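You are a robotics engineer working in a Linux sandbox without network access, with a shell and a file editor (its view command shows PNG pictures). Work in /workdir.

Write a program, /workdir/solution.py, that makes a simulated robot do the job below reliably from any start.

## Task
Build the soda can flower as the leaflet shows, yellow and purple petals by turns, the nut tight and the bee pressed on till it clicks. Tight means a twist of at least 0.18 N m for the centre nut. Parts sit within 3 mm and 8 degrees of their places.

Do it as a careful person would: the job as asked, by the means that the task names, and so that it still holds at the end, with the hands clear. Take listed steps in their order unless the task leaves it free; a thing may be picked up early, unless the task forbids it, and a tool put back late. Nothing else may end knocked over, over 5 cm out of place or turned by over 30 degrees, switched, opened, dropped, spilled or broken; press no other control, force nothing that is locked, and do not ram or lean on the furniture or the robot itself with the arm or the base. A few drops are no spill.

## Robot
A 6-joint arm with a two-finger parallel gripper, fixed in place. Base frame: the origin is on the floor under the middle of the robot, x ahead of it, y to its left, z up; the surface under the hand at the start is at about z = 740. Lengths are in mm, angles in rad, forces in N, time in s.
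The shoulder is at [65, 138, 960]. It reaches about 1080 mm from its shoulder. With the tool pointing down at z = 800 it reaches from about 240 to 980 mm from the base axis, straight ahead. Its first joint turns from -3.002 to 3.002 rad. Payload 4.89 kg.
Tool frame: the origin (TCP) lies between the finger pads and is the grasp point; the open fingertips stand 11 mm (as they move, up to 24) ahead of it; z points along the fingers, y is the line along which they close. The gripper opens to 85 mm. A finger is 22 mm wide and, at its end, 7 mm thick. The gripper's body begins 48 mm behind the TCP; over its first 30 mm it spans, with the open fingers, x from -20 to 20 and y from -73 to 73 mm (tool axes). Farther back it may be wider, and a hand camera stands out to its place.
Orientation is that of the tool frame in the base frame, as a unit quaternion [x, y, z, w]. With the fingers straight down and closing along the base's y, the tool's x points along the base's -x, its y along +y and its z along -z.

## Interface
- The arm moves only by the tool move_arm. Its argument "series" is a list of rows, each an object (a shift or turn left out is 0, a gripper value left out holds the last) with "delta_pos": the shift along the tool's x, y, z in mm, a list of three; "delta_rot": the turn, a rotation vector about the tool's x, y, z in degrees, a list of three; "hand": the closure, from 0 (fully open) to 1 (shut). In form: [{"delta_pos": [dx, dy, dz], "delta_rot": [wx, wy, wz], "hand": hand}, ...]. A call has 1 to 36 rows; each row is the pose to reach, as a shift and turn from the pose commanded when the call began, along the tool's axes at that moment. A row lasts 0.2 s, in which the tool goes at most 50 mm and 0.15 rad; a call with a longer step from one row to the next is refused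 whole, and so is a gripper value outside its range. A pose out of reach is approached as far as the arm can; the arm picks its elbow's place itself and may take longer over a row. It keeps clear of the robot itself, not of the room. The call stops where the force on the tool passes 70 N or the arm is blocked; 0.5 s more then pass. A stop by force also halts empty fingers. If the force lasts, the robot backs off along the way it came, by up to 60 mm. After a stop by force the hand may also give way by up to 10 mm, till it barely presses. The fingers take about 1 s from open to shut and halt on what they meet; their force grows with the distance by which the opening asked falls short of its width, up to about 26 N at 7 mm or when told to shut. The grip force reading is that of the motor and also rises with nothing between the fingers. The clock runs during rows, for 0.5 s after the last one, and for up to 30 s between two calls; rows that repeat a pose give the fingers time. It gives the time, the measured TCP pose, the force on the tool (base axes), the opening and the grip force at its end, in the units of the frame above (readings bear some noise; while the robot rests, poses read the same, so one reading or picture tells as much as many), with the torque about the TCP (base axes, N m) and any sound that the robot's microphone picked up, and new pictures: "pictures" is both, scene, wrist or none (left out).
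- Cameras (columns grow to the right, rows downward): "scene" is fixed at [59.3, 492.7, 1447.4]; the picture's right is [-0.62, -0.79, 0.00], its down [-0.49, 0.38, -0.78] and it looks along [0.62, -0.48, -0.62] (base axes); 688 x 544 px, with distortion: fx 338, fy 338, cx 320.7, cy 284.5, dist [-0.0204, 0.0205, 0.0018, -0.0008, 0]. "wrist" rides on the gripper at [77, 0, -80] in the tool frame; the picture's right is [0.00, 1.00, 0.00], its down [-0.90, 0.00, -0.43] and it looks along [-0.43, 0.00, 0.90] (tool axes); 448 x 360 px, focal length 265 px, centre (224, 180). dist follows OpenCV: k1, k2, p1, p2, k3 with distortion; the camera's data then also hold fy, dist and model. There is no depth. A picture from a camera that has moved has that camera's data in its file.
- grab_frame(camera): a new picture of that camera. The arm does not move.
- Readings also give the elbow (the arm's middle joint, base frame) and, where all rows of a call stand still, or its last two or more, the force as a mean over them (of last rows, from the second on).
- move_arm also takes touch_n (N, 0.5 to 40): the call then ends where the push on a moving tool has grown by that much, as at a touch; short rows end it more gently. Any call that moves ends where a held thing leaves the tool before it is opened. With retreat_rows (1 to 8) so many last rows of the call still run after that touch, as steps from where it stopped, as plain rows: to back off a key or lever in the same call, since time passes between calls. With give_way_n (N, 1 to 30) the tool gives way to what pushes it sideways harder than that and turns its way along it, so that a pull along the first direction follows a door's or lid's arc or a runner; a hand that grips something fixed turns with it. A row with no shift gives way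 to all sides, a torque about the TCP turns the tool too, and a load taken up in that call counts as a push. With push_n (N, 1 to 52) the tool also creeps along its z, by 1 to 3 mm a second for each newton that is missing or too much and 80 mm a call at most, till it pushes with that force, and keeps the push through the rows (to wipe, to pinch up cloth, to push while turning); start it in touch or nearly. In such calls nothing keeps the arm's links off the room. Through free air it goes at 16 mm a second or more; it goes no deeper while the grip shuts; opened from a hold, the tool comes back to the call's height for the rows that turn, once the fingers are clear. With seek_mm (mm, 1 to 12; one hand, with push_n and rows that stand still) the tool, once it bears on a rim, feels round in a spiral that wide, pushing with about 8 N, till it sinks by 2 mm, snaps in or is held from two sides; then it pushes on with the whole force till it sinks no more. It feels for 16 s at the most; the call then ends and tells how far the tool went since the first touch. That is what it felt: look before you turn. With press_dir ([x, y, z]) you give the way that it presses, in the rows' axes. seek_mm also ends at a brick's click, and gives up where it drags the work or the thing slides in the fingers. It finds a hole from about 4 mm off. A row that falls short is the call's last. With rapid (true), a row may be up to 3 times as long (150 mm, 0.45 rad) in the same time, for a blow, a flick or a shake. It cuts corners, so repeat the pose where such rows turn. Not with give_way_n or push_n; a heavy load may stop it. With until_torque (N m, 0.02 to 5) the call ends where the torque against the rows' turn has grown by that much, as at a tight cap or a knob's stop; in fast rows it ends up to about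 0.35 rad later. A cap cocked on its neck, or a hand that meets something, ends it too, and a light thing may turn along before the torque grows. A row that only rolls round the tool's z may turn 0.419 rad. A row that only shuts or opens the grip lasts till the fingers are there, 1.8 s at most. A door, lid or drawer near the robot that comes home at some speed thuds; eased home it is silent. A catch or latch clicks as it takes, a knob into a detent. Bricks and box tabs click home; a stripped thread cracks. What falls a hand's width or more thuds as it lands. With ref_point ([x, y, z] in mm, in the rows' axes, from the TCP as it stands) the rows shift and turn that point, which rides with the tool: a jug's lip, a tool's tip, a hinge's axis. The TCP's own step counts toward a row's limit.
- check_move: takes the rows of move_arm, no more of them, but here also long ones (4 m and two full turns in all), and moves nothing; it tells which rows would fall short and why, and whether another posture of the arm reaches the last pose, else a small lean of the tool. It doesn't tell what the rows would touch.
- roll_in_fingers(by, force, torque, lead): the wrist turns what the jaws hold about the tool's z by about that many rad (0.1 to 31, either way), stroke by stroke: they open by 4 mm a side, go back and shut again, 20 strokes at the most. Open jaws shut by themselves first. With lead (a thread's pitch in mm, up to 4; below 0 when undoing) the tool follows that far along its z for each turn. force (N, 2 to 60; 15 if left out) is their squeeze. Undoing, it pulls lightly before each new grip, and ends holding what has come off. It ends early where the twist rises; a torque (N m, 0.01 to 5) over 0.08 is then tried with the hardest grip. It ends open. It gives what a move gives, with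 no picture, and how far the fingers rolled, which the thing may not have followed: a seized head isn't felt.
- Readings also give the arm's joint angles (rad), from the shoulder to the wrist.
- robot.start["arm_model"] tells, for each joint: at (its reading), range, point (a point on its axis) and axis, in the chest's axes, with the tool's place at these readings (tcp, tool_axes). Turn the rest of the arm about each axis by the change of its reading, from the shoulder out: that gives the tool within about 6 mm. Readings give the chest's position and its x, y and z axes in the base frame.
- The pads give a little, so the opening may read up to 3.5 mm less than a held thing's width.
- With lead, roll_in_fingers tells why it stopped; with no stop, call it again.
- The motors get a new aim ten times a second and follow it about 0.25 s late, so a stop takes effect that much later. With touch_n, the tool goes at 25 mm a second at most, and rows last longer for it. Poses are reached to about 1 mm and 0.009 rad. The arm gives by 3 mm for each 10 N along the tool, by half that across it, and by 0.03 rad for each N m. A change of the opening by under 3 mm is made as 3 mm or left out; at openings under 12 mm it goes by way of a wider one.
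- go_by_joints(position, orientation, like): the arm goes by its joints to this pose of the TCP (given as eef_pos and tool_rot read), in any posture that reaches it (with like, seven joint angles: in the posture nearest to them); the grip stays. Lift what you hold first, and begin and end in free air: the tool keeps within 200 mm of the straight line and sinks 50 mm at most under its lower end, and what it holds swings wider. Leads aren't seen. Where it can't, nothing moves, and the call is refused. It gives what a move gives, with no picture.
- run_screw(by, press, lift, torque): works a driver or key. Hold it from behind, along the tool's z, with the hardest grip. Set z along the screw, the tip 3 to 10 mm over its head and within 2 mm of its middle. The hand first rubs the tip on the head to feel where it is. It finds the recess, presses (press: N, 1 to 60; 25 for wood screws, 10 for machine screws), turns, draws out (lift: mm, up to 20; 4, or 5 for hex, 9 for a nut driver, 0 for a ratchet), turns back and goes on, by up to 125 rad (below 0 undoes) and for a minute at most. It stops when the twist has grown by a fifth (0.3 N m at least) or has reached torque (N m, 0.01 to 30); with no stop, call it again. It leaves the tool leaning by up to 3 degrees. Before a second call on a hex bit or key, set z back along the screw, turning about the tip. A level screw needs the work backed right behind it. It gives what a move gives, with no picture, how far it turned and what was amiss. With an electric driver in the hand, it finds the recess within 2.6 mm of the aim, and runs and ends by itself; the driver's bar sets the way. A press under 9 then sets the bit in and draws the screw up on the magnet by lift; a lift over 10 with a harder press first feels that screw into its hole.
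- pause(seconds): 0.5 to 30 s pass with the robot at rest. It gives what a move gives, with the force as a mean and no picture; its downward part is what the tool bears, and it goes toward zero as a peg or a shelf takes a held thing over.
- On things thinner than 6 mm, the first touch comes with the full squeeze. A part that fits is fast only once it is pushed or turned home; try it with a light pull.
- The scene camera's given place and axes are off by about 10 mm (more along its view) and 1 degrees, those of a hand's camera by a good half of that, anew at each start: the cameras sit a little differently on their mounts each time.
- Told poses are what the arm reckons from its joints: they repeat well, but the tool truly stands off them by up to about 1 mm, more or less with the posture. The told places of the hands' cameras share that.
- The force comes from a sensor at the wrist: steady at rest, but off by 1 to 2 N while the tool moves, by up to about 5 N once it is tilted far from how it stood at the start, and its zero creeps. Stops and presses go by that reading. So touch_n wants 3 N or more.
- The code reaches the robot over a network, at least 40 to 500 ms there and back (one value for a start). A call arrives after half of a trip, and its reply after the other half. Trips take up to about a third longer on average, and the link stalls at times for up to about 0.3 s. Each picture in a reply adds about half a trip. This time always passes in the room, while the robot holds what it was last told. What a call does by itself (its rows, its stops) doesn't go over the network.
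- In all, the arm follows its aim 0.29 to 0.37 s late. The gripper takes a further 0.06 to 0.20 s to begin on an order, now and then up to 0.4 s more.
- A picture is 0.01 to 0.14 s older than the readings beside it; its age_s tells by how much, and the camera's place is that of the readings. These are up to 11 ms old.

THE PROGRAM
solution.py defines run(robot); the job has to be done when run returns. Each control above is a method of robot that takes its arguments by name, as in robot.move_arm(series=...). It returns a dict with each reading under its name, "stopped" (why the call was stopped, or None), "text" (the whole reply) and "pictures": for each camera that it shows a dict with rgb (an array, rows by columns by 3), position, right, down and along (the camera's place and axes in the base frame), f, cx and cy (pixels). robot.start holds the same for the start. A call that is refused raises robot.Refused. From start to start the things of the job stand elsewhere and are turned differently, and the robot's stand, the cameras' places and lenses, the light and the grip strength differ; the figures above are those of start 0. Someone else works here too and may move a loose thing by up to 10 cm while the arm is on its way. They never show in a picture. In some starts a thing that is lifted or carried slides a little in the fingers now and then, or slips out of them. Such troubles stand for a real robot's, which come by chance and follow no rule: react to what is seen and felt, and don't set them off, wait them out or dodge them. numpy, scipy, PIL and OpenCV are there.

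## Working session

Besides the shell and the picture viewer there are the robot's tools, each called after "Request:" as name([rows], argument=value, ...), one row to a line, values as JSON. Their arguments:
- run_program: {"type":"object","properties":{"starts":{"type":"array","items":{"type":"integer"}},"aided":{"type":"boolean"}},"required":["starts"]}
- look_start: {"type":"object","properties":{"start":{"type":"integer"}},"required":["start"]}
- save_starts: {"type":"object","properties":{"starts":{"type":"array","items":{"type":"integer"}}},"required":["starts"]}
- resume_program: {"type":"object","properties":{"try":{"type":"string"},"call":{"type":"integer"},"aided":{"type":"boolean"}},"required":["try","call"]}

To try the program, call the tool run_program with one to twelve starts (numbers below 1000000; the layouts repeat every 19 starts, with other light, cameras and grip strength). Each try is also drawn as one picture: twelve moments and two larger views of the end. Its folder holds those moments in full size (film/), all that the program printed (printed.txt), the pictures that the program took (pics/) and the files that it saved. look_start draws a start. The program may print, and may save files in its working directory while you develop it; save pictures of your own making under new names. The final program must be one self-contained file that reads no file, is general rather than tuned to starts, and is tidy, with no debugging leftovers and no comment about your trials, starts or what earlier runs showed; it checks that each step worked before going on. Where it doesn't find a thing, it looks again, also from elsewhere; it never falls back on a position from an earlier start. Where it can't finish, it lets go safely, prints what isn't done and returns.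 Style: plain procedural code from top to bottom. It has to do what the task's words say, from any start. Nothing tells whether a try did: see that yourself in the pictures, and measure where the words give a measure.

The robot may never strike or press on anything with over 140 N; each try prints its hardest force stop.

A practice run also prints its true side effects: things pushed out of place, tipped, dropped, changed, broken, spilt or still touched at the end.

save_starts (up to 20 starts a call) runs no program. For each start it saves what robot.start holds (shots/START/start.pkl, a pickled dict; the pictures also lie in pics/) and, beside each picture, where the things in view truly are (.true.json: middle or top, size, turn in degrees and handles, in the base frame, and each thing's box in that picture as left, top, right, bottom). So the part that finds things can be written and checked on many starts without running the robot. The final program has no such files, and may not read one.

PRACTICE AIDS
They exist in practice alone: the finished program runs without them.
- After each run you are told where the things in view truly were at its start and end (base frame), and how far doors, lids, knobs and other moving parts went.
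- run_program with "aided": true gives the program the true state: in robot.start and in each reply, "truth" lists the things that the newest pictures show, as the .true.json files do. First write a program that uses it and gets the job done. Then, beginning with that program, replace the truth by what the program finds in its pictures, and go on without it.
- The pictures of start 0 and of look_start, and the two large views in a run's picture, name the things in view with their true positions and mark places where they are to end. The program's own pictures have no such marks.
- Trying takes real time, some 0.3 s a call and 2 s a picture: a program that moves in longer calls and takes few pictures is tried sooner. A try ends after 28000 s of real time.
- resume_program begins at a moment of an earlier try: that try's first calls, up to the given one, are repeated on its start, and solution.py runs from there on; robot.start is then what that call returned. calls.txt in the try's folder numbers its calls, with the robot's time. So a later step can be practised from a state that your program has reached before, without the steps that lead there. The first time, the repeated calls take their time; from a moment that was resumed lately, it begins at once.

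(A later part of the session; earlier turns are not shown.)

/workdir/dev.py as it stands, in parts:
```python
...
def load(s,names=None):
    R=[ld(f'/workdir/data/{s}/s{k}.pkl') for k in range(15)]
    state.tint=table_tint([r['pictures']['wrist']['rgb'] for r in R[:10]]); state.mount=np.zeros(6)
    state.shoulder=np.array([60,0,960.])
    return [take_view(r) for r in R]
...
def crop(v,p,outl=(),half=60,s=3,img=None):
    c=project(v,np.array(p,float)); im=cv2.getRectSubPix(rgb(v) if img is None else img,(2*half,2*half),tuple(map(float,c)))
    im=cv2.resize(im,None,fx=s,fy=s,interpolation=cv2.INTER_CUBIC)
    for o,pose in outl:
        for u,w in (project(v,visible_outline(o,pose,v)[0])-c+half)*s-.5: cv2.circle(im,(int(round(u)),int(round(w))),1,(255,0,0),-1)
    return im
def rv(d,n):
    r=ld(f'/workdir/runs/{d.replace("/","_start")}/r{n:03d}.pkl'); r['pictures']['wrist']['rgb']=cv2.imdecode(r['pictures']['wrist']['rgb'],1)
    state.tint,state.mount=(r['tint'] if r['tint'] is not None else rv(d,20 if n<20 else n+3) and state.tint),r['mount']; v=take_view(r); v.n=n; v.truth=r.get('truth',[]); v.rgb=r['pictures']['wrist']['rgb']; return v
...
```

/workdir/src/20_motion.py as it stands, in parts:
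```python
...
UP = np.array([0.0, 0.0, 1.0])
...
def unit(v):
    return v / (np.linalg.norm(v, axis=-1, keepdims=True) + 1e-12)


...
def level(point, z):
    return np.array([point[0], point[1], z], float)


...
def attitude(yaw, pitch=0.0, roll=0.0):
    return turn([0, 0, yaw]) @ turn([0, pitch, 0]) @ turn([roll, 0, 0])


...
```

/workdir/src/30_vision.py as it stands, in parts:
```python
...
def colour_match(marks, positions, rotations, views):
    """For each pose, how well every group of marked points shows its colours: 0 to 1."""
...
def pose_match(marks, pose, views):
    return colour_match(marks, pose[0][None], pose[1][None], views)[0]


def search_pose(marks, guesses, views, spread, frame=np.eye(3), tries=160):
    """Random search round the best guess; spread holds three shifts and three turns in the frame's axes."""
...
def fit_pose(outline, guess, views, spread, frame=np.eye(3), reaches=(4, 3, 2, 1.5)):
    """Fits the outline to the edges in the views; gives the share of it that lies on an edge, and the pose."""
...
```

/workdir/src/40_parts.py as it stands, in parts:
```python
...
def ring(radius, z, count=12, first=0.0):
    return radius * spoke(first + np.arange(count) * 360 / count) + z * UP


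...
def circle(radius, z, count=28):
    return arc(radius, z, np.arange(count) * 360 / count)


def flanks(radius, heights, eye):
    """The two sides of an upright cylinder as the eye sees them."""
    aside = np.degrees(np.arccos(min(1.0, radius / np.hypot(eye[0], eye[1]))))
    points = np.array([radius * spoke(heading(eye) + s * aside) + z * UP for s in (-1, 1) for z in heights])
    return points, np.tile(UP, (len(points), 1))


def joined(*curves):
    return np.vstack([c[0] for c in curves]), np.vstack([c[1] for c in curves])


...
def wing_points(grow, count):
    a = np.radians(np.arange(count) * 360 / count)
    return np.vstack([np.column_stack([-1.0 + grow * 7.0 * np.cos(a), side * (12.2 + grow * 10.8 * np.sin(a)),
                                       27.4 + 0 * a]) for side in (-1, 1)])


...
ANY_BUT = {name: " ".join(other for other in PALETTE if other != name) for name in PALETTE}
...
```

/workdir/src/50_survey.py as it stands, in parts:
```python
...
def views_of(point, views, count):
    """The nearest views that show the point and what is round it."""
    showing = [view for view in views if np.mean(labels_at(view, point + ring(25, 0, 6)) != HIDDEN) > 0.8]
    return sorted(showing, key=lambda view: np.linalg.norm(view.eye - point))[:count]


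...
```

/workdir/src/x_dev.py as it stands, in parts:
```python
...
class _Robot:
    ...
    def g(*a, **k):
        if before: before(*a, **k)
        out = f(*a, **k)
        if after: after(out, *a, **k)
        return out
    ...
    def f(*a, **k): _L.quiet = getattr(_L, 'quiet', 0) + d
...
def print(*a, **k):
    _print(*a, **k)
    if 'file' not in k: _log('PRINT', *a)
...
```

View /workdir/v/a.png

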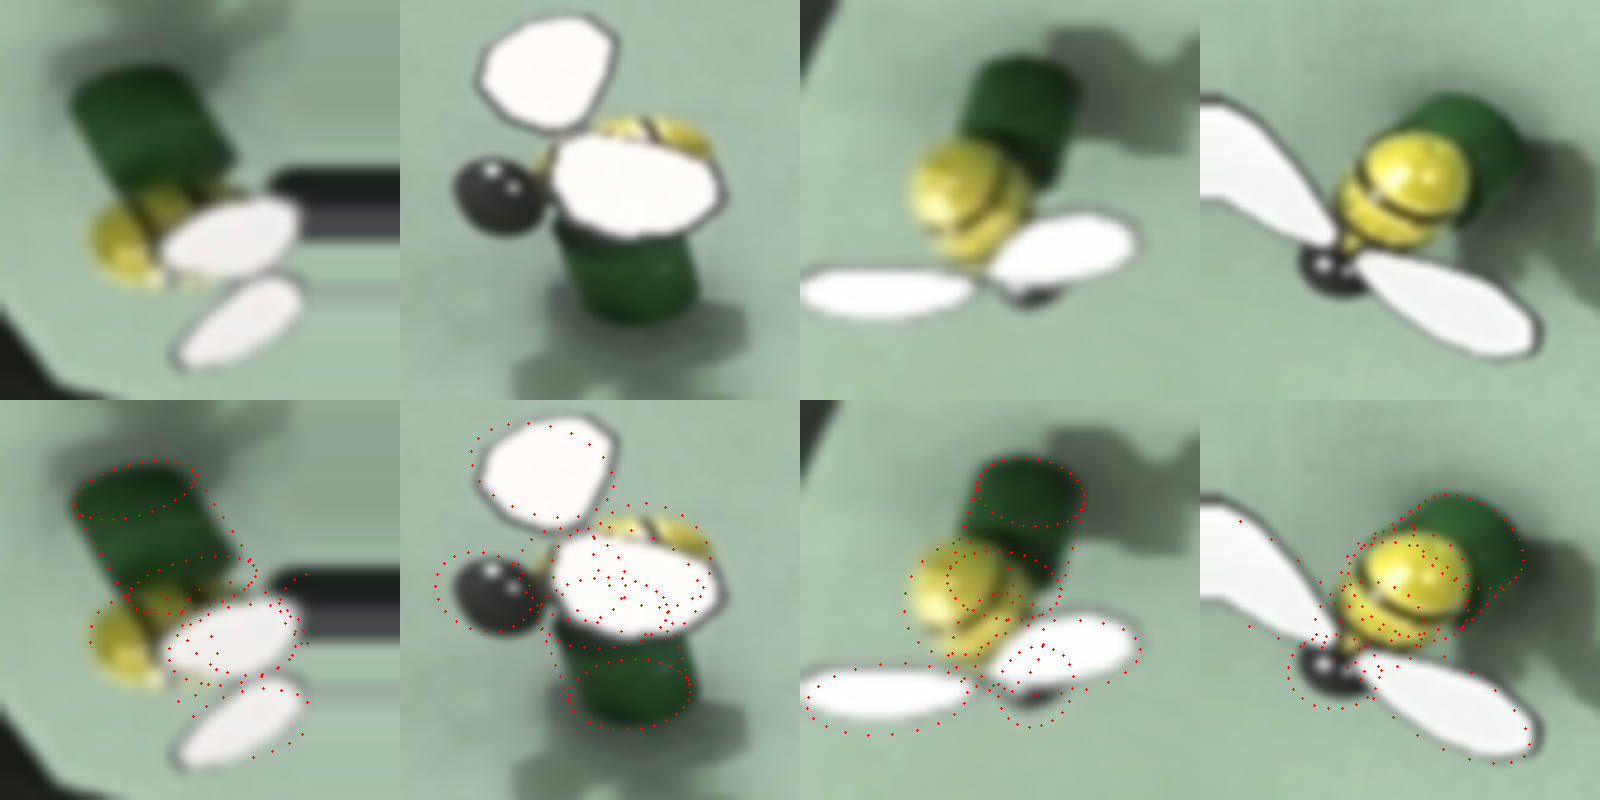

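```bash
cd /workdir && cat > t130.py <<'EOF'
from dev import *
def egg(c,r,eye,n=20):
    c=np.array(c,float); r=np.array(r,float); d=unit((eye-c)/r); a=unit(np.cross(d,[0.3,0.5,0.8])); b=np.cross(d,a); t=np.arange(n)*2*np.pi/n
    return c+r*(np.outer(np.cos(t),a)+np.outer(np.sin(t),b)), unit(r*(np.outer(-np.sin(t),a)+np.outer(np.cos(t),b)))
def wings(g):
    t=np.arange(20)*np.pi/10; P=[];T=[]
    for s in (-1,1):
        R=attitude(g[9]); p=np.column_stack([g[10]*np.cos(t),g[11]*np.sin(t),0*t])@R.T+[g[12],g[13],g[14]]; q=np.column_stack([-g[10]*np.sin(t),g[11]*np.cos(t),0*t])@R.T
        P.append(p*[1,s,1]);T.append(unit(q*[1,s,1]))
    return np.vstack(P),np.vstack(T)
g0=np.array([-3.5,20.3,11,6.3,10.6,20.5,4,7.1,14, 15,6.5,11.3,-1,12.2,27.4])
def mk(g): return lambda eye: joined(wings(g),egg((g[0],0,g[1]),(g[2],g[3],g[3]),eye),egg((g[4],0,g[5]),[g[6]]*3,eye,10),circle(g[7],0,16),flanks(g[7],np.arange(1,14,1.5),eye))
out=mk(g0)
D=pickle.load(open('d71.pkl','rb'))
sets=[(f'071/{s}',*D[s,'bee']) for s in (0,3,8,13)]+[('069/91',np.array([473,-146,750.]),[562,576,786,793,798]),('069/91',np.array([452,-160,750.]),[1063,1064,1065,1066])]
marks=[(np.vstack([ring(3,z,4) for z in (3,7,11)]),'green'),(np.array([(x,y,20.3) for x in (-11,-7,-3) for y in (-2,2)]),'yellow wood'),(ring(1.2,20.5,4)+[10.6,0,0],'dark black')]
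rows=[]
for run,c,ns in sets:
    V=[rv(run,n) for n in ns]; V=views_of(c,V,4) or V
    G=[(level(c,z)+sh-R@(15*UP),R) for R in Rotation.random(1500,random_state=0).as_matrix() for z in (750,756) for sh in [0*UP,*ring(5,0,6),*ring(10,0,8)]]
    sc,pose=search_pose(marks,G,V,[3,3,3,10,10,10],tries=400)
    sh,pose=max((fit_pose(out,(pose[0],pose[1]@attitude(y)),V,[3,3,3,8,8,8]) for y in (-15,0,15)),key=lambda f:f[0])
    pts=np.vstack([wings(g0)[0],ring(7.1,0),[(10.6,0,20.5)]])@pose[1].T+pose[0]
    print(run,len(V),round(sc,2),round(sh,2),pose[0].round(1),Rotation.from_matrix(pose[1]).as_euler('ZYX',degrees=True).round(1),'up in bee',pose[1][2].round(2),'low wings %.1f %.1f cap %.1f head %.1f'%(pts[:20,2].min(),pts[20:40,2].min(),pts[40:52,2].min(),pts[-1,2]-4))
    ims=[cv2.resize(crop(v,pose[0]+pose[1]@(15*UP),[(out,pose)],half=40,s=4),(260,260)) for v in V[:3]]
    rows.append(np.hstack(ims+[ims[0]*0]*(3-len(ims))))
cv2.imwrite('v/a.png',np.hstack([np.vstack(rows[0::2]),np.vstack(rows[1::2])])[:,:,::-1])
EOF
python3 t130.py
```

```text
071/0 4 0.91 0.55 [ 580.2 -427.2  753.3] [-134.9   36.2 -103.7] up in bee [-0.59 -0.78 -0.19] low wings 747.7 730.6 cap 746.4 head 739.1
071/3 2 1.0 0.55 [ 418.6 -147.4  752.7] [171.8 -52.   86.5] up in bee [0.79 0.61 0.04] low wings 735.7 753.0 cap 745.7 head 757.9
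071/8 4 1.0 0.47 [ 461.  -394.7  753.4] [ 15.4 -37.   69. ] up in bee [0.6  0.75 0.29] low wings 741.3 761.6 cap 746.7 head 761.6
071/13 4 0.96 0.56 [469.4 140.7 764.7] [  50.4   16.8 -178.8] up in bee [-0.29 -0.02 -0.96] low wings 736.9 736.6 cap 762.6 head 738.0
069/91 4 0.59 0.41 [ 469.9 -165.3  754. ] [ -50.   30. -134.] up in bee [-0.5  -0.62 -0.6 ] low wings 737.2 723.7 cap 748.4 head 732.4
069/91 4 0.99 0.39 [ 466.  -149.7  742.9] [-126.6   61.2  -21.1] up in bee [-0.88 -0.17  0.45] low wings 751.3 748.2 cap 736.7 head 738.8
```

View /workdir/v/a.png

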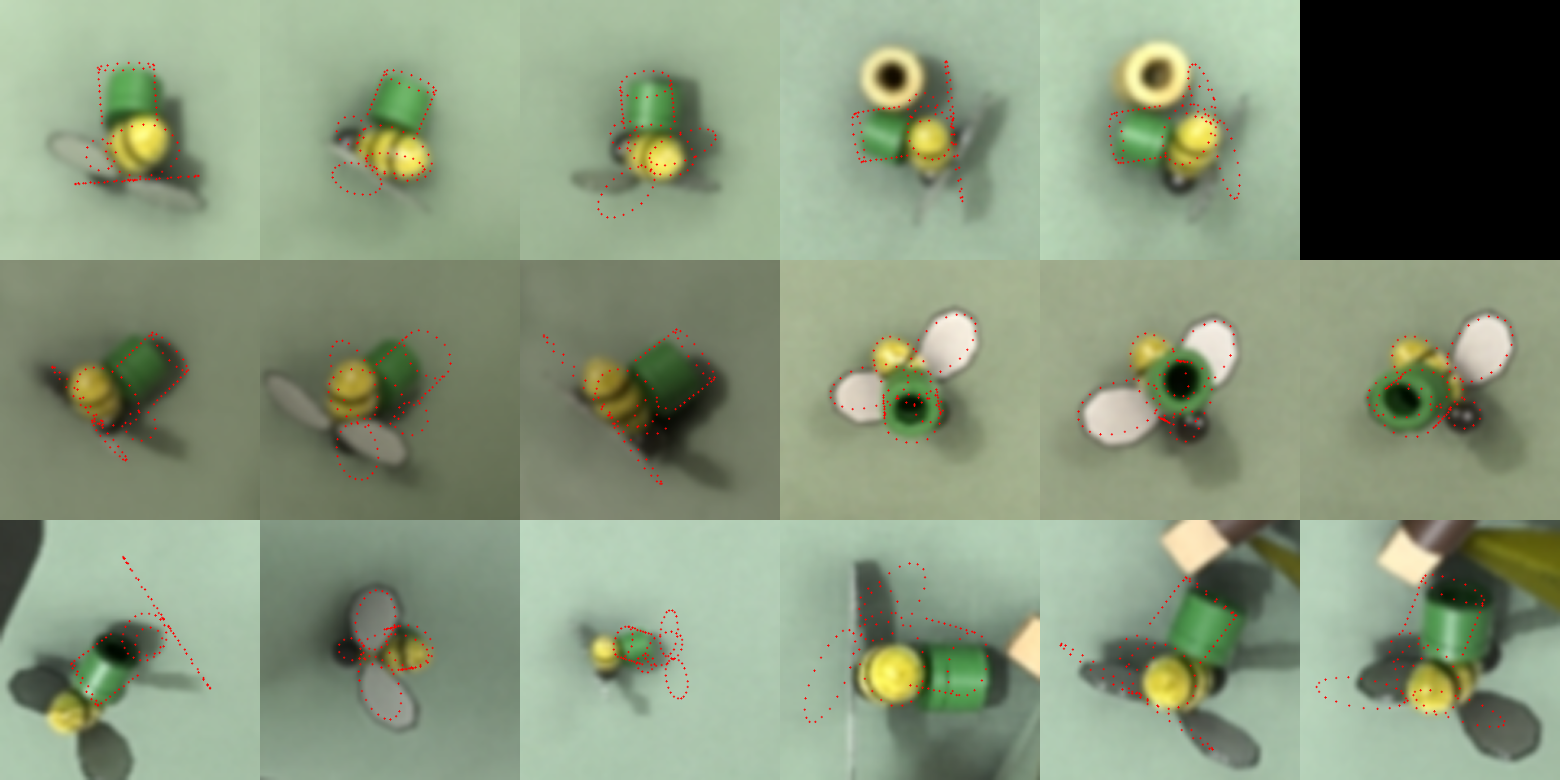

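```bash
cd /workdir && cat > t131.py <<'EOF'
exec(open('t130.py').read().split('rows=[]')[0])
from scipy.spatial import ConvexHull
U=unit(np.random.default_rng(0).normal(size=(600,3)))
H=np.vstack([wings(g0)[0],ring(7.1,0,32),U*[11,6.3,6.3]+[-3.5,0,20.3],U*4+[10.6,0,20.5]])
com=np.array([-1.5,0,16]); U=unit(np.random.default_rng(1).normal(size=(60000,3)))
h=-((H-com)@U.T).min(0); T=cKDTree(U)
for i in range(len(U)):
    if h[i]<=h[T.query_ball_point(U[i],0.12)].min(): print('rest up',U[i].round(2),'com h %.1f'%h[i])
marks=[(np.vstack([ring(3,z,4) for z in (3,7,11)]),'green'),(np.array([(x,y,20.3) for x in (-11,-7,-3) for y in (-2,2)]),'yellow wood'),(ring(1.2,20.5,4)+[10.6,0,0],'dark black yellow'),(wing_points(0.5,8)*[1,1.1,1],ANY_BUT['table']+' dark')]
rows=[]
Rs=Rotation.random(12000,random_state=0).as_matrix(); Z=740-(Rs[:,2]@H.T).min(1)
for run,c,ns in sets:
    V=[rv(run,n) for n in ns]; V=views_of(c,V,4) or V
    P=np.array([level(c,0)+sh for sh in [0*UP,*ring(4,0,6),*ring(8,0,10),*ring(12,0,12)]]); best=[]
    for p in P:
        pos=p-Rs@np.array([-4,0,20.]); pos[:,2]=Z; sc=colour_match(marks,pos,Rs,V); best+=[(sc[i],pos[i],Rs[i]) for i in np.argsort(-sc)[:4]]
    best.sort(key=lambda b:-b[0])
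    fits=[fit_pose(out,b[1:],V,[2,2,2,6,6,6],reaches=(3,2,1.5)) for b in best[:40]]
    sh,pose=max(fits,key=lambda f:f[0]*pose_match(marks,f[1],V)); sc=pose_match(marks,pose,V)
    pts=np.vstack([wings(g0)[0],ring(7.1,0),[(10.6,0,20.5)]])@pose[1].T+pose[0]
    print(run,len(V),round(sc,2),round(sh,2),pose[0].round(1),Rotation.from_matrix(pose[1]).as_euler('ZYX',degrees=True).round(1),'up in bee',pose[1][2].round(2),'low wings %.1f %.1f cap %.1f head %.1f'%(pts[:20,2].min(),pts[20:40,2].min(),pts[40:52,2].min(),pts[-1,2]-4))
    ims=[cv2.resize(crop(v,pose[0]+pose[1]@(15*UP),[(out,pose)],half=40,s=4),(260,260)) for v in V[:3]]
    rows.append(np.hstack(ims+[ims[0]*0]*(3-len(ims))))
cv2.imwrite('v/a.png',np.hstack([np.vstack(rows[0::2]),np.vstack(rows[1::2])])[:,:,::-1])
EOF
time python3 t131.py
```

```text
rest up [0.85 0.44 0.3 ] com h 10.3
rest up [ 0.85 -0.44  0.29] com h 10.3
rest up [-0.    0.01  1.  ] com h 16.0
rest up [-0.75 -0.6   0.26] com h 12.1
rest up [ 0.63 -0.01 -0.77] com h 13.0
rest up [-0.75  0.61  0.26] com h 12.2
rest up [ 0.  0. -1.] com h 11.4
071/0 4 0.81 0.56 [ 579.7 -424.8  750.5] [-136.6   57.6  -96.9] up in bee [-0.84 -0.53 -0.06] low wings 746.8 736.1 cap 743.4 head 736.2
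071/3 2 0.85 0.66 [ 417.8 -145.7  746.2] [152.   -0.4  59.2] up in bee [0.01 0.86 0.51] low wings 740.4 761.4 cap 740.1 head 752.8
071/8 4 0.81 0.56 [ 457.3 -397.3  747.8] [164.3 -61.9 -66.6] up in bee [ 0.88 -0.43  0.19] low wings 750.6 738.0 cap 740.8 head 756.9
071/13 4 0.82 0.71 [466.8 139.4 766.7] [ 52.7   6.7 179. ] up in bee [-0.12  0.02 -0.99] low wings 738.6 739.0 cap 765.9 head 741.1
069/91 4 0.51 0.47 [ 477.  -160.6  768.3] [-37.    3.3 177.7] up in bee [-0.06  0.04 -1.  ] low wings 740.0 740.8 cap 767.8 head 743.2
069/91 4 0.9 0.5 [ 466.4 -144.9  744.7] [-35.4  45.4  41.2] up in bee [-0.71  0.46  0.53] low wings 748.3 757.6 cap 738.7 head 744.0
real	0m16.652s
user	0m17.494s
sys	0m0.810s
```

View /workdir/v/a.png

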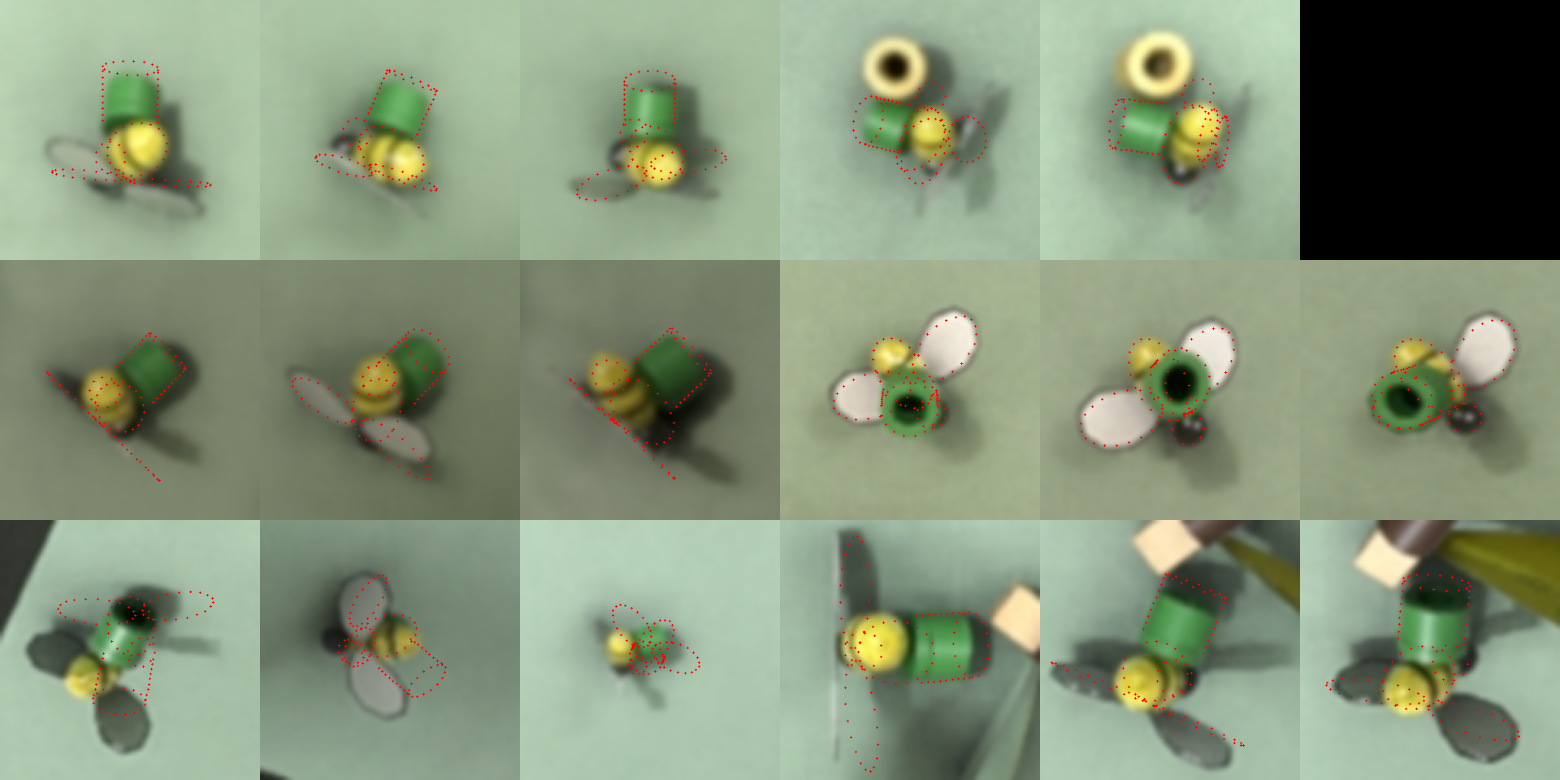

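```bash
cd /workdir && cat > t132.py <<'EOF'
exec(open('t130.py').read().split('rows=[]')[0])
sets[4]=('069/91',np.array([473,-146,750.]),[792,793,794,798,799])
U=unit(np.random.default_rng(0).normal(size=(600,3)))
H=np.vstack([wings(g0)[0],ring(7.1,0,32),U*[11,6.3,6.3]+[-3.5,0,20.3],U*4+[10.6,0,20.5]])
marks=[(np.vstack([ring(3,z,4) for z in (3,7,11)]),'green'),(np.array([(x,y,20.3) for x in (-11,-7,-3) for y in (-2,2)]),'yellow wood')]
rows=[]
rests=[(48.6,66.6),(48.6,-66.6),(-58,55.7),(-58,-55.7),(0,180),(-39,180)]
for run,c,ns in sets:
    V=[rv(run,n) for n in ns]; V=views_of(c,V,4) or V; res=[]
    for pr in rests:
        Rs=np.array([attitude(y,*pr) for y in range(0,360,8)]); z=740-(H@Rs[0][2]).min()
        G=[(level(level(c,0)+sh-R@np.array([-4,0,20.]),z),R) for R in Rs for sh in [0*UP,*ring(4,0,6),*ring(8,0,10),*ring(12,0,12),*ring(17,0,16)]]
        sc,pose=search_pose(marks,G,V,[2,2,0.1,0,0,5])
        sh,pose=max((fit_pose(out,(pose[0]+(pose[1]-attitude(y)@pose[1])@(15*UP),attitude(y)@pose[1]),V,[2,2,.5,2,2,5],reaches=(3,2,1.5)) for y in (-16,-8,0,8,16)),key=lambda f:f[0])
        res.append((sh*pose_match(marks,pose,V),sh,pose,pr))
    print(run,len(V),[round(r[0],2) for r in res])
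    _,sh,pose,pr=max(res,key=lambda r:r[0])
    sh,pose=fit_pose(out,pose,V,[2,2,2,6,6,6],reaches=(3,2,1.5,1.5))
    pts=np.vstack([wings(g0)[0],ring(7.1,0),[(10.6,0,20.5)]])@pose[1].T+pose[0]
    print('   ',round(sh,2),pose[0].round(1),Rotation.from_matrix(pose[1]).as_euler('ZYX',degrees=True).round(1),'up in bee',pose[1][2].round(2),'low wings %.1f %.1f cap %.1f head %.1f'%(pts[:20,2].min(),pts[20:40,2].min(),pts[40:52,2].min(),pts[-1,2]-4))
    ims=[cv2.resize(crop(v,pose[0]+pose[1]@(15*UP),[(out,pose)],half=40,s=4),(260,260)) for v in V[:3]]
    rows.append(np.hstack(ims+[ims[0]*0]*(3-len(ims))))
cv2.imwrite('v/a.png',np.hstack([np.vstack(rows[0::2]),np.vstack(rows[1::2])])[:,:,::-1])
EOF
time python3 t132.py
```

```text
071/0 4 [np.float64(0.46), np.float64(0.54), np.float64(0.46), np.float64(0.51), np.float64(0.33), np.float64(0.26)]
    0.66 [ 582.2 -425.8  746.6] [-120.6   49.1  -68.3] up in bee [-0.76 -0.61  0.24] low wings 751.9 739.3 cap 739.8 head 739.6
071/3 2 [np.float64(0.44), np.float64(0.58), np.float64(0.53), np.float64(0.59), np.float64(0.44), np.float64(0.3)]
    0.56 [ 415.7 -144.1  746.9] [-90.6 -58.8 -53.4] up in bee [ 0.86 -0.42  0.31] low wings 753.2 741.0 cap 740.2 head 758.3
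071/8 4 [np.float64(0.57), np.float64(0.37), np.float64(0.44), np.float64(0.45), np.float64(0.26), np.float64(0.22)]
    0.6 [ 457.7 -397.6  747.3] [-12.8  51.1  68.7] up in bee [-0.78  0.59  0.23] low wings 740.0 752.0 cap 740.5 head 739.7
071/13 4 [np.float64(0.24), np.float64(0.3), np.float64(0.27), np.float64(0.38), np.float64(0.46), np.float64(0.29)]
    0.56 [466.8 136.4 766.2] [  53.5    1.9 -177.3] up in bee [-0.03 -0.05 -1.  ] low wings 738.8 737.8 cap 765.8 head 741.3
069/91 4 [np.float64(0.54), np.float64(0.34), np.float64(0.54), np.float64(0.53), np.float64(0.39), np.float64(0.22)]
    0.58 [ 467.1 -152.1  747.2] [ 64.7 -59.2  58.9] up in bee [0.86 0.44 0.26] low wings 739.6 752.4 cap 740.4 head 757.7
069/91 4 [np.float64(0.66), np.float64(0.41), np.float64(0.4), np.float64(0.48), np.float64(0.26), np.float64(0.16)]
    0.65 [ 466.4 -146.7  747.3] [-12.   50.7  65.1] up in bee [-0.77  0.57  0.27] low wings 741.3 753.1 cap 740.5 head 740.5
real	0m3.631s
user	0m4.749s
sys	0m0.188s
```

View /workdir/v/a.png

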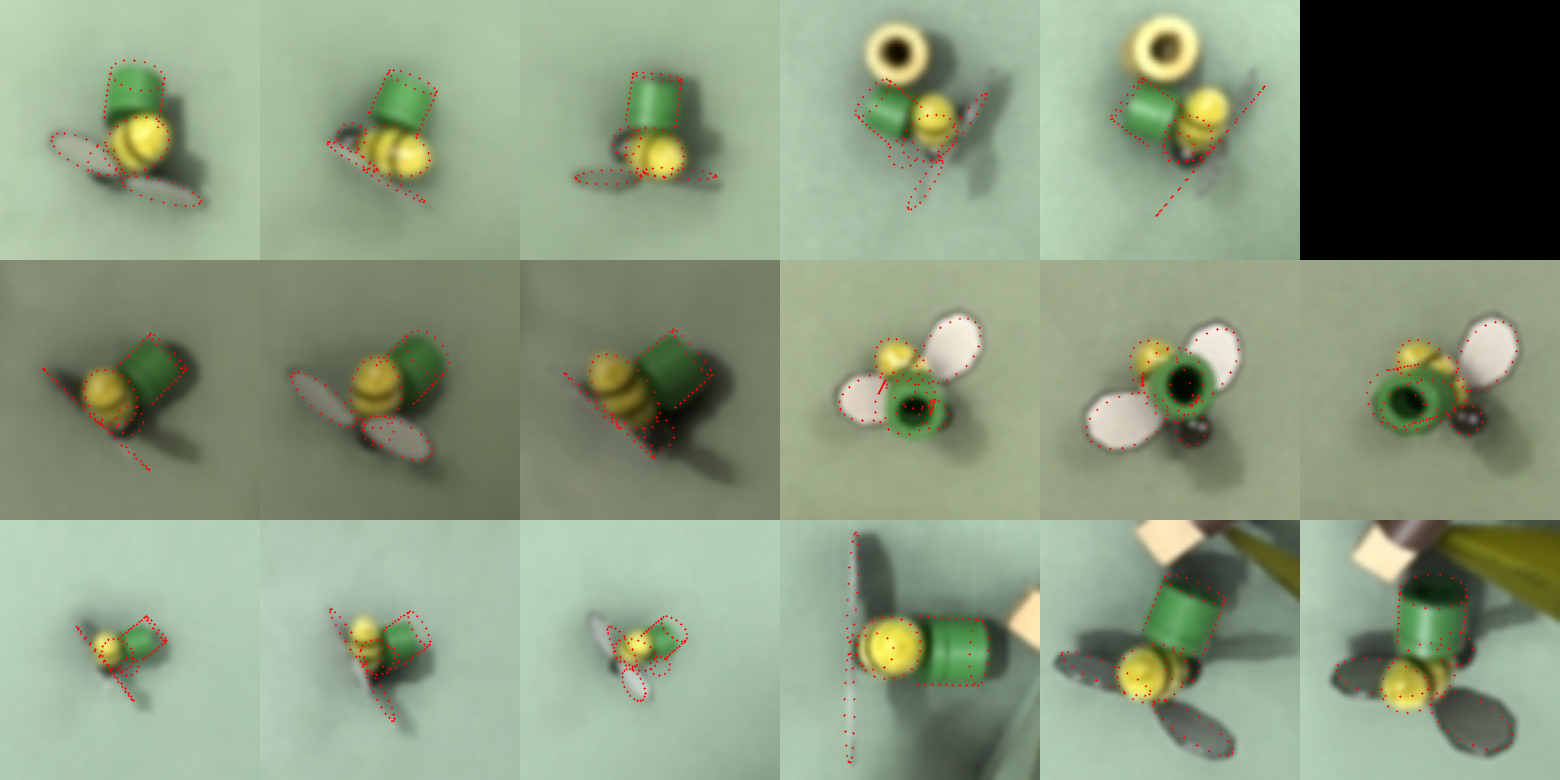

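```bash
cd /workdir && wc -l src/*.py && cat build.sh && cat src/10_head.py src/20_motion.py
```

```text
    15 src/10_head.py
   210 src/20_motion.py
   236 src/30_vision.py
   294 src/40_parts.py
   170 src/50_survey.py
   346 src/60_plan.py
   681 src/70_actions.py
   109 src/80_run.py
    22 src/exp_survey.py
    14 src/exp_util.py
    90 src/x_dev.py
    46 src/x_exp1.py
    29 src/x_exp10.py
    21 src/x_exp11.py
    22 src/x_exp12.py
    45 src/x_exp13.py
    23 src/x_exp2.py
    26 src/x_exp3.py
    13 src/x_exp4.py
    29 src/x_exp5.py
    14 src/x_exp6.py
    27 src/x_exp7.py
    37 src/x_exp8.py
    34 src/x_exp9.py
    26 src/x_res.py
    37 src/x_res2.py
    50 src/x_res3.py
    37 src/x_res4.py
    31 src/x_res5.py
    13 src/x_res6.py
  2747 total
#!/bin/bash
cd /workdir; cat src/[0-9]*.py > solution.py; [ "$1" = dev ] && cat src/x_dev.py >> solution.py; python3 -c "import ast;ast.parse(open('solution.py').read())"; wc -l solution.py
"""Builds the soda can flower with one arm and its wrist camera.

Lengths are in mm, angles in degrees unless a name says otherwise. A pose is a
pair (position, rotation matrix) in the base frame.
"""
from types import SimpleNamespace

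import cv2
import numpy as np
from scipy.ndimage import gaussian_filter
from scipy.optimize import least_squares
from scipy.spatial import cKDTree
from scipy.spatial.distance import cdist
from scipy.spatial.transform import Rotation

# ---------------------------------------------------------------- geometry

UP = np.array([0.0, 0.0, 1.0])
TOOL_DOWN = np.diag([-1.0, 1.0, -1.0])
CAMERA_AT = np.array([77.0, 0.0, -80.0])
CAMERA_AXES = np.array([[0.0, 1.0, 0.0], [-0.9028, 0.0, -0.43], [-0.43, 0.0, 0.9028]]).T

state = SimpleNamespace()


class Stuck(Exception):
    """The job cannot go on."""


class Setback(Exception):
    """A step did not work, or a thing is not where it was; a new look round may help."""


def unit(v):
    return v / (np.linalg.norm(v, axis=-1, keepdims=True) + 1e-12)


def wrap(angle, period=360.0):
    return (angle + period / 2) % period - period / 2


def turn(vector):
    """Rotation matrix of a rotation vector in degrees."""
    return Rotation.from_rotvec(np.radians(vector)).as_matrix()


def heading(v):
    return np.degrees(np.arctan2(v[1], v[0]))


def spoke(angle):
    """Level unit vectors at these headings."""
    a = np.radians(angle)
    return np.stack([np.cos(a), np.sin(a), 0.0 * a], -1)


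def angle_between(a, b):
    return np.degrees(np.arccos(np.clip(unit(a) @ unit(b), -1, 1)))


def level(point, z):
    return np.array([point[0], point[1], z], float)


def apart(a, b):
    return np.hypot(a[0] - b[0], a[1] - b[1])


def attitude(yaw, pitch=0.0, roll=0.0):
    return turn([0, 0, yaw]) @ turn([0, pitch, 0]) @ turn([roll, 0, 0])


def compose(outer, inner):
    return outer[0] + outer[1] @ inner[0], outer[1] @ inner[1]


def inverse(pose):
    return -pose[1].T @ pose[0], pose[1].T


def shifted(pose, shift):
    return pose[0] + shift, pose[1]


def backed(pose, distance):
    """The tool pose drawn back along its fingers."""
    return shifted(pose, -distance * pose[1][:, 2])


def swing(a, b):
    """The angle between two orientations."""
    return np.degrees(np.arccos(np.clip((np.trace(a.T @ b) - 1) / 2, -1, 1)))


def downward(yaw=0.0, pitch=0.0):
    """Tool pointing down; its camera looks along the heading yaw, raised by pitch."""
    return attitude(yaw, -pitch) @ TOOL_DOWN


def fingertip(gap):
    """How far the fingertips stand ahead of the TCP at this opening."""
    return np.interp(gap, [0, 14, 26, 43, 60, 85], [24.0, 24.1, 23.7, 22.2, 19.0, 11.0])


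# ---------------------------------------------------------------- arm

def arm_posture(p, R):
    """First and last joint angle, spare reach (none if the arm would meet itself), and points along the wrist and forearm."""
    centre = p - 242 * R[:, 2]
    out = centre - state.shoulder
    first = heading(out) - np.degrees(np.arcsin(min(1.0, 133.5 / np.hypot(out[0], out[1]))))
    side = spoke(first + 90)
    inward = unit(np.cross(side, R[:, 2]))
    last = np.degrees(np.arctan2(np.cross(inward, R[:, 0]) @ R[:, 2], inward @ R[:, 0]))
    knuckle = centre + 100 * inward
    forearm_end = knuckle - 133.5 * side
    span = np.linalg.norm(forearm_end - state.shoulder)
    links = np.array([centre, knuckle, knuckle - 70 * side, forearm_end])
    folded = min(span, np.hypot(out[0], out[1])) < 190 or abs(R[:, 2] @ side) > 0.87
    return first, last, -np.inf if folded else 812 - span, links


def lean_and_yaw(p, R):
    """Splits an orientation into a lean from the vertical and a yaw that the last joint can follow."""
    axis = np.cross(-UP, R[:, 2])
    lean = unit(axis) * angle_between(-UP, R[:, 2])
    yaw = heading((turn(-lean) @ R @ TOOL_DOWN)[:, 0])
    first, last, _, _ = arm_posture(p, R)
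    return lean, first - last + wrap(yaw - first + last)


def poses_between(start, end, step=45.0):
    (p0, R0), (p1, R1) = start, end
    lean0, yaw0 = lean_and_yaw(p0, R0)
    lean1, yaw1 = lean_and_yaw(p1, R1)
    sweep = np.linalg.norm(lean1 - lean0) + abs(yaw1 - yaw0)
    count = int(max(1, np.ceil(np.linalg.norm(p1 - p0) / step), np.ceil(sweep / 7.8)))
    return [(p0 + s * (p1 - p0), turn(lean0 + s * (lean1 - lean0)) @ downward(yaw0 + s * (yaw1 - yaw0)))
            for s in np.arange(1, count + 1) / count]


def tool_pose():
    return np.array(state.reply["eef_pos"], float), Rotation.from_quat(state.reply["tool_rot"]).as_matrix()


def finger_gap():
    return state.reply["finger_gap"]


def take_reply(reply, aim=None):
    """Keeps the reply and follows the commanded pose, which the rows are counted from."""
    state.reply = reply
    state.clicks += any(line.startswith("heard") and ("snap" in line or "click" in line) for line in reply["text"].splitlines())
    p, R = tool_pose()
    if aim is None or reply["stopped"] or np.linalg.norm(p - aim[0]) > 2.5:
        state.aim = (p, R)
    else:
        drift = Rotation.from_matrix(R @ aim[1].T).as_rotvec(degrees=True)
        state.aim = (aim[0] + 0.3 * (p - aim[0]), turn(0.3 * drift) @ aim[1])
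    return reply


def run_poses(poses, gap=None, look=False, **options):
    """Drives through the poses; tells whether the arm got to the end."""
    for begin in range(0, len(poses), 36):
        p0, R0 = state.aim
        part = poses[begin:begin + 36]
        rows = [{"delta_pos": (R0.T @ (p - p0)).tolist(),
                 "delta_rot": Rotation.from_matrix(R0.T @ R).as_rotvec(degrees=True).tolist()} for p, R in part]
        if gap is not None:
            for row in rows:
                row["hand"] = float(np.clip(1 - gap / 85, 0, 1))
        pictures = "wrist" if look and begin + 36 >= len(poses) else "none"
        reply = take_reply(state.robot.move_arm(series=rows, pictures=pictures, **options), part[-1])
        if state.load and "left the tool" in (reply["stopped"] or ""):
            kind, state.load = state.load.kind, None
            raise Setback("the " + kind + " slipped out of the fingers")
        if reply["stopped"] or np.linalg.norm(tool_pose()[0] - part[-1][0]) > 8:
            return False
    return True


def move(pose, step=45.0, **options):
    """Straight move of the TCP."""
    poses = poses_between(state.aim, pose, step)
    return run_poses(poses + poses[-1:], **options)


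def feel(pose, step=4.5, force=4):
    """Slow straight move that ends at a touch; tells whether it met nothing."""
    return run_poses(poses_between(state.aim, pose, step), touch_n=force)


def hover(pose, miss, look=False):
    """Comes to rest at the tool pose; miss gives the error that is left, and its ratio to what is allowed.

    The joints stick, so the tool comes down the same way again and again until it stands true.
    """
    side = spoke(heading(pose[0]) + 45)
    move(shifted(pose, 6 * UP), step=12)
    correction = -6 * UP
    for attempt in range(40):
        run_poses([shifted(state.aim, correction + shift) for shift in (6 * UP + 4.5 * side, 6 * UP, 3 * UP, 0, 0, 0)], look=look)
        error, ratio = miss()
        if ratio < 1 + attempt / 35:
            break
        correction = -error * max(0.25, 0.8 / (1 + attempt))
    return error


def sink(heights, force):
    """Goes straight down by way of these heights; tells whether it got there with less than this force."""
    rest = np.array(state.reply["wrist_force"])
    for z in heights:
        run_poses([(level(state.aim[0], z), state.aim[1])] * 2)
        if np.linalg.norm(state.reply["wrist_force"] - rest) > force:
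            return False
    return True


def set_gap(gap, look=False):
    run_poses([state.aim], gap=gap, look=look)
    return finger_gap()
```

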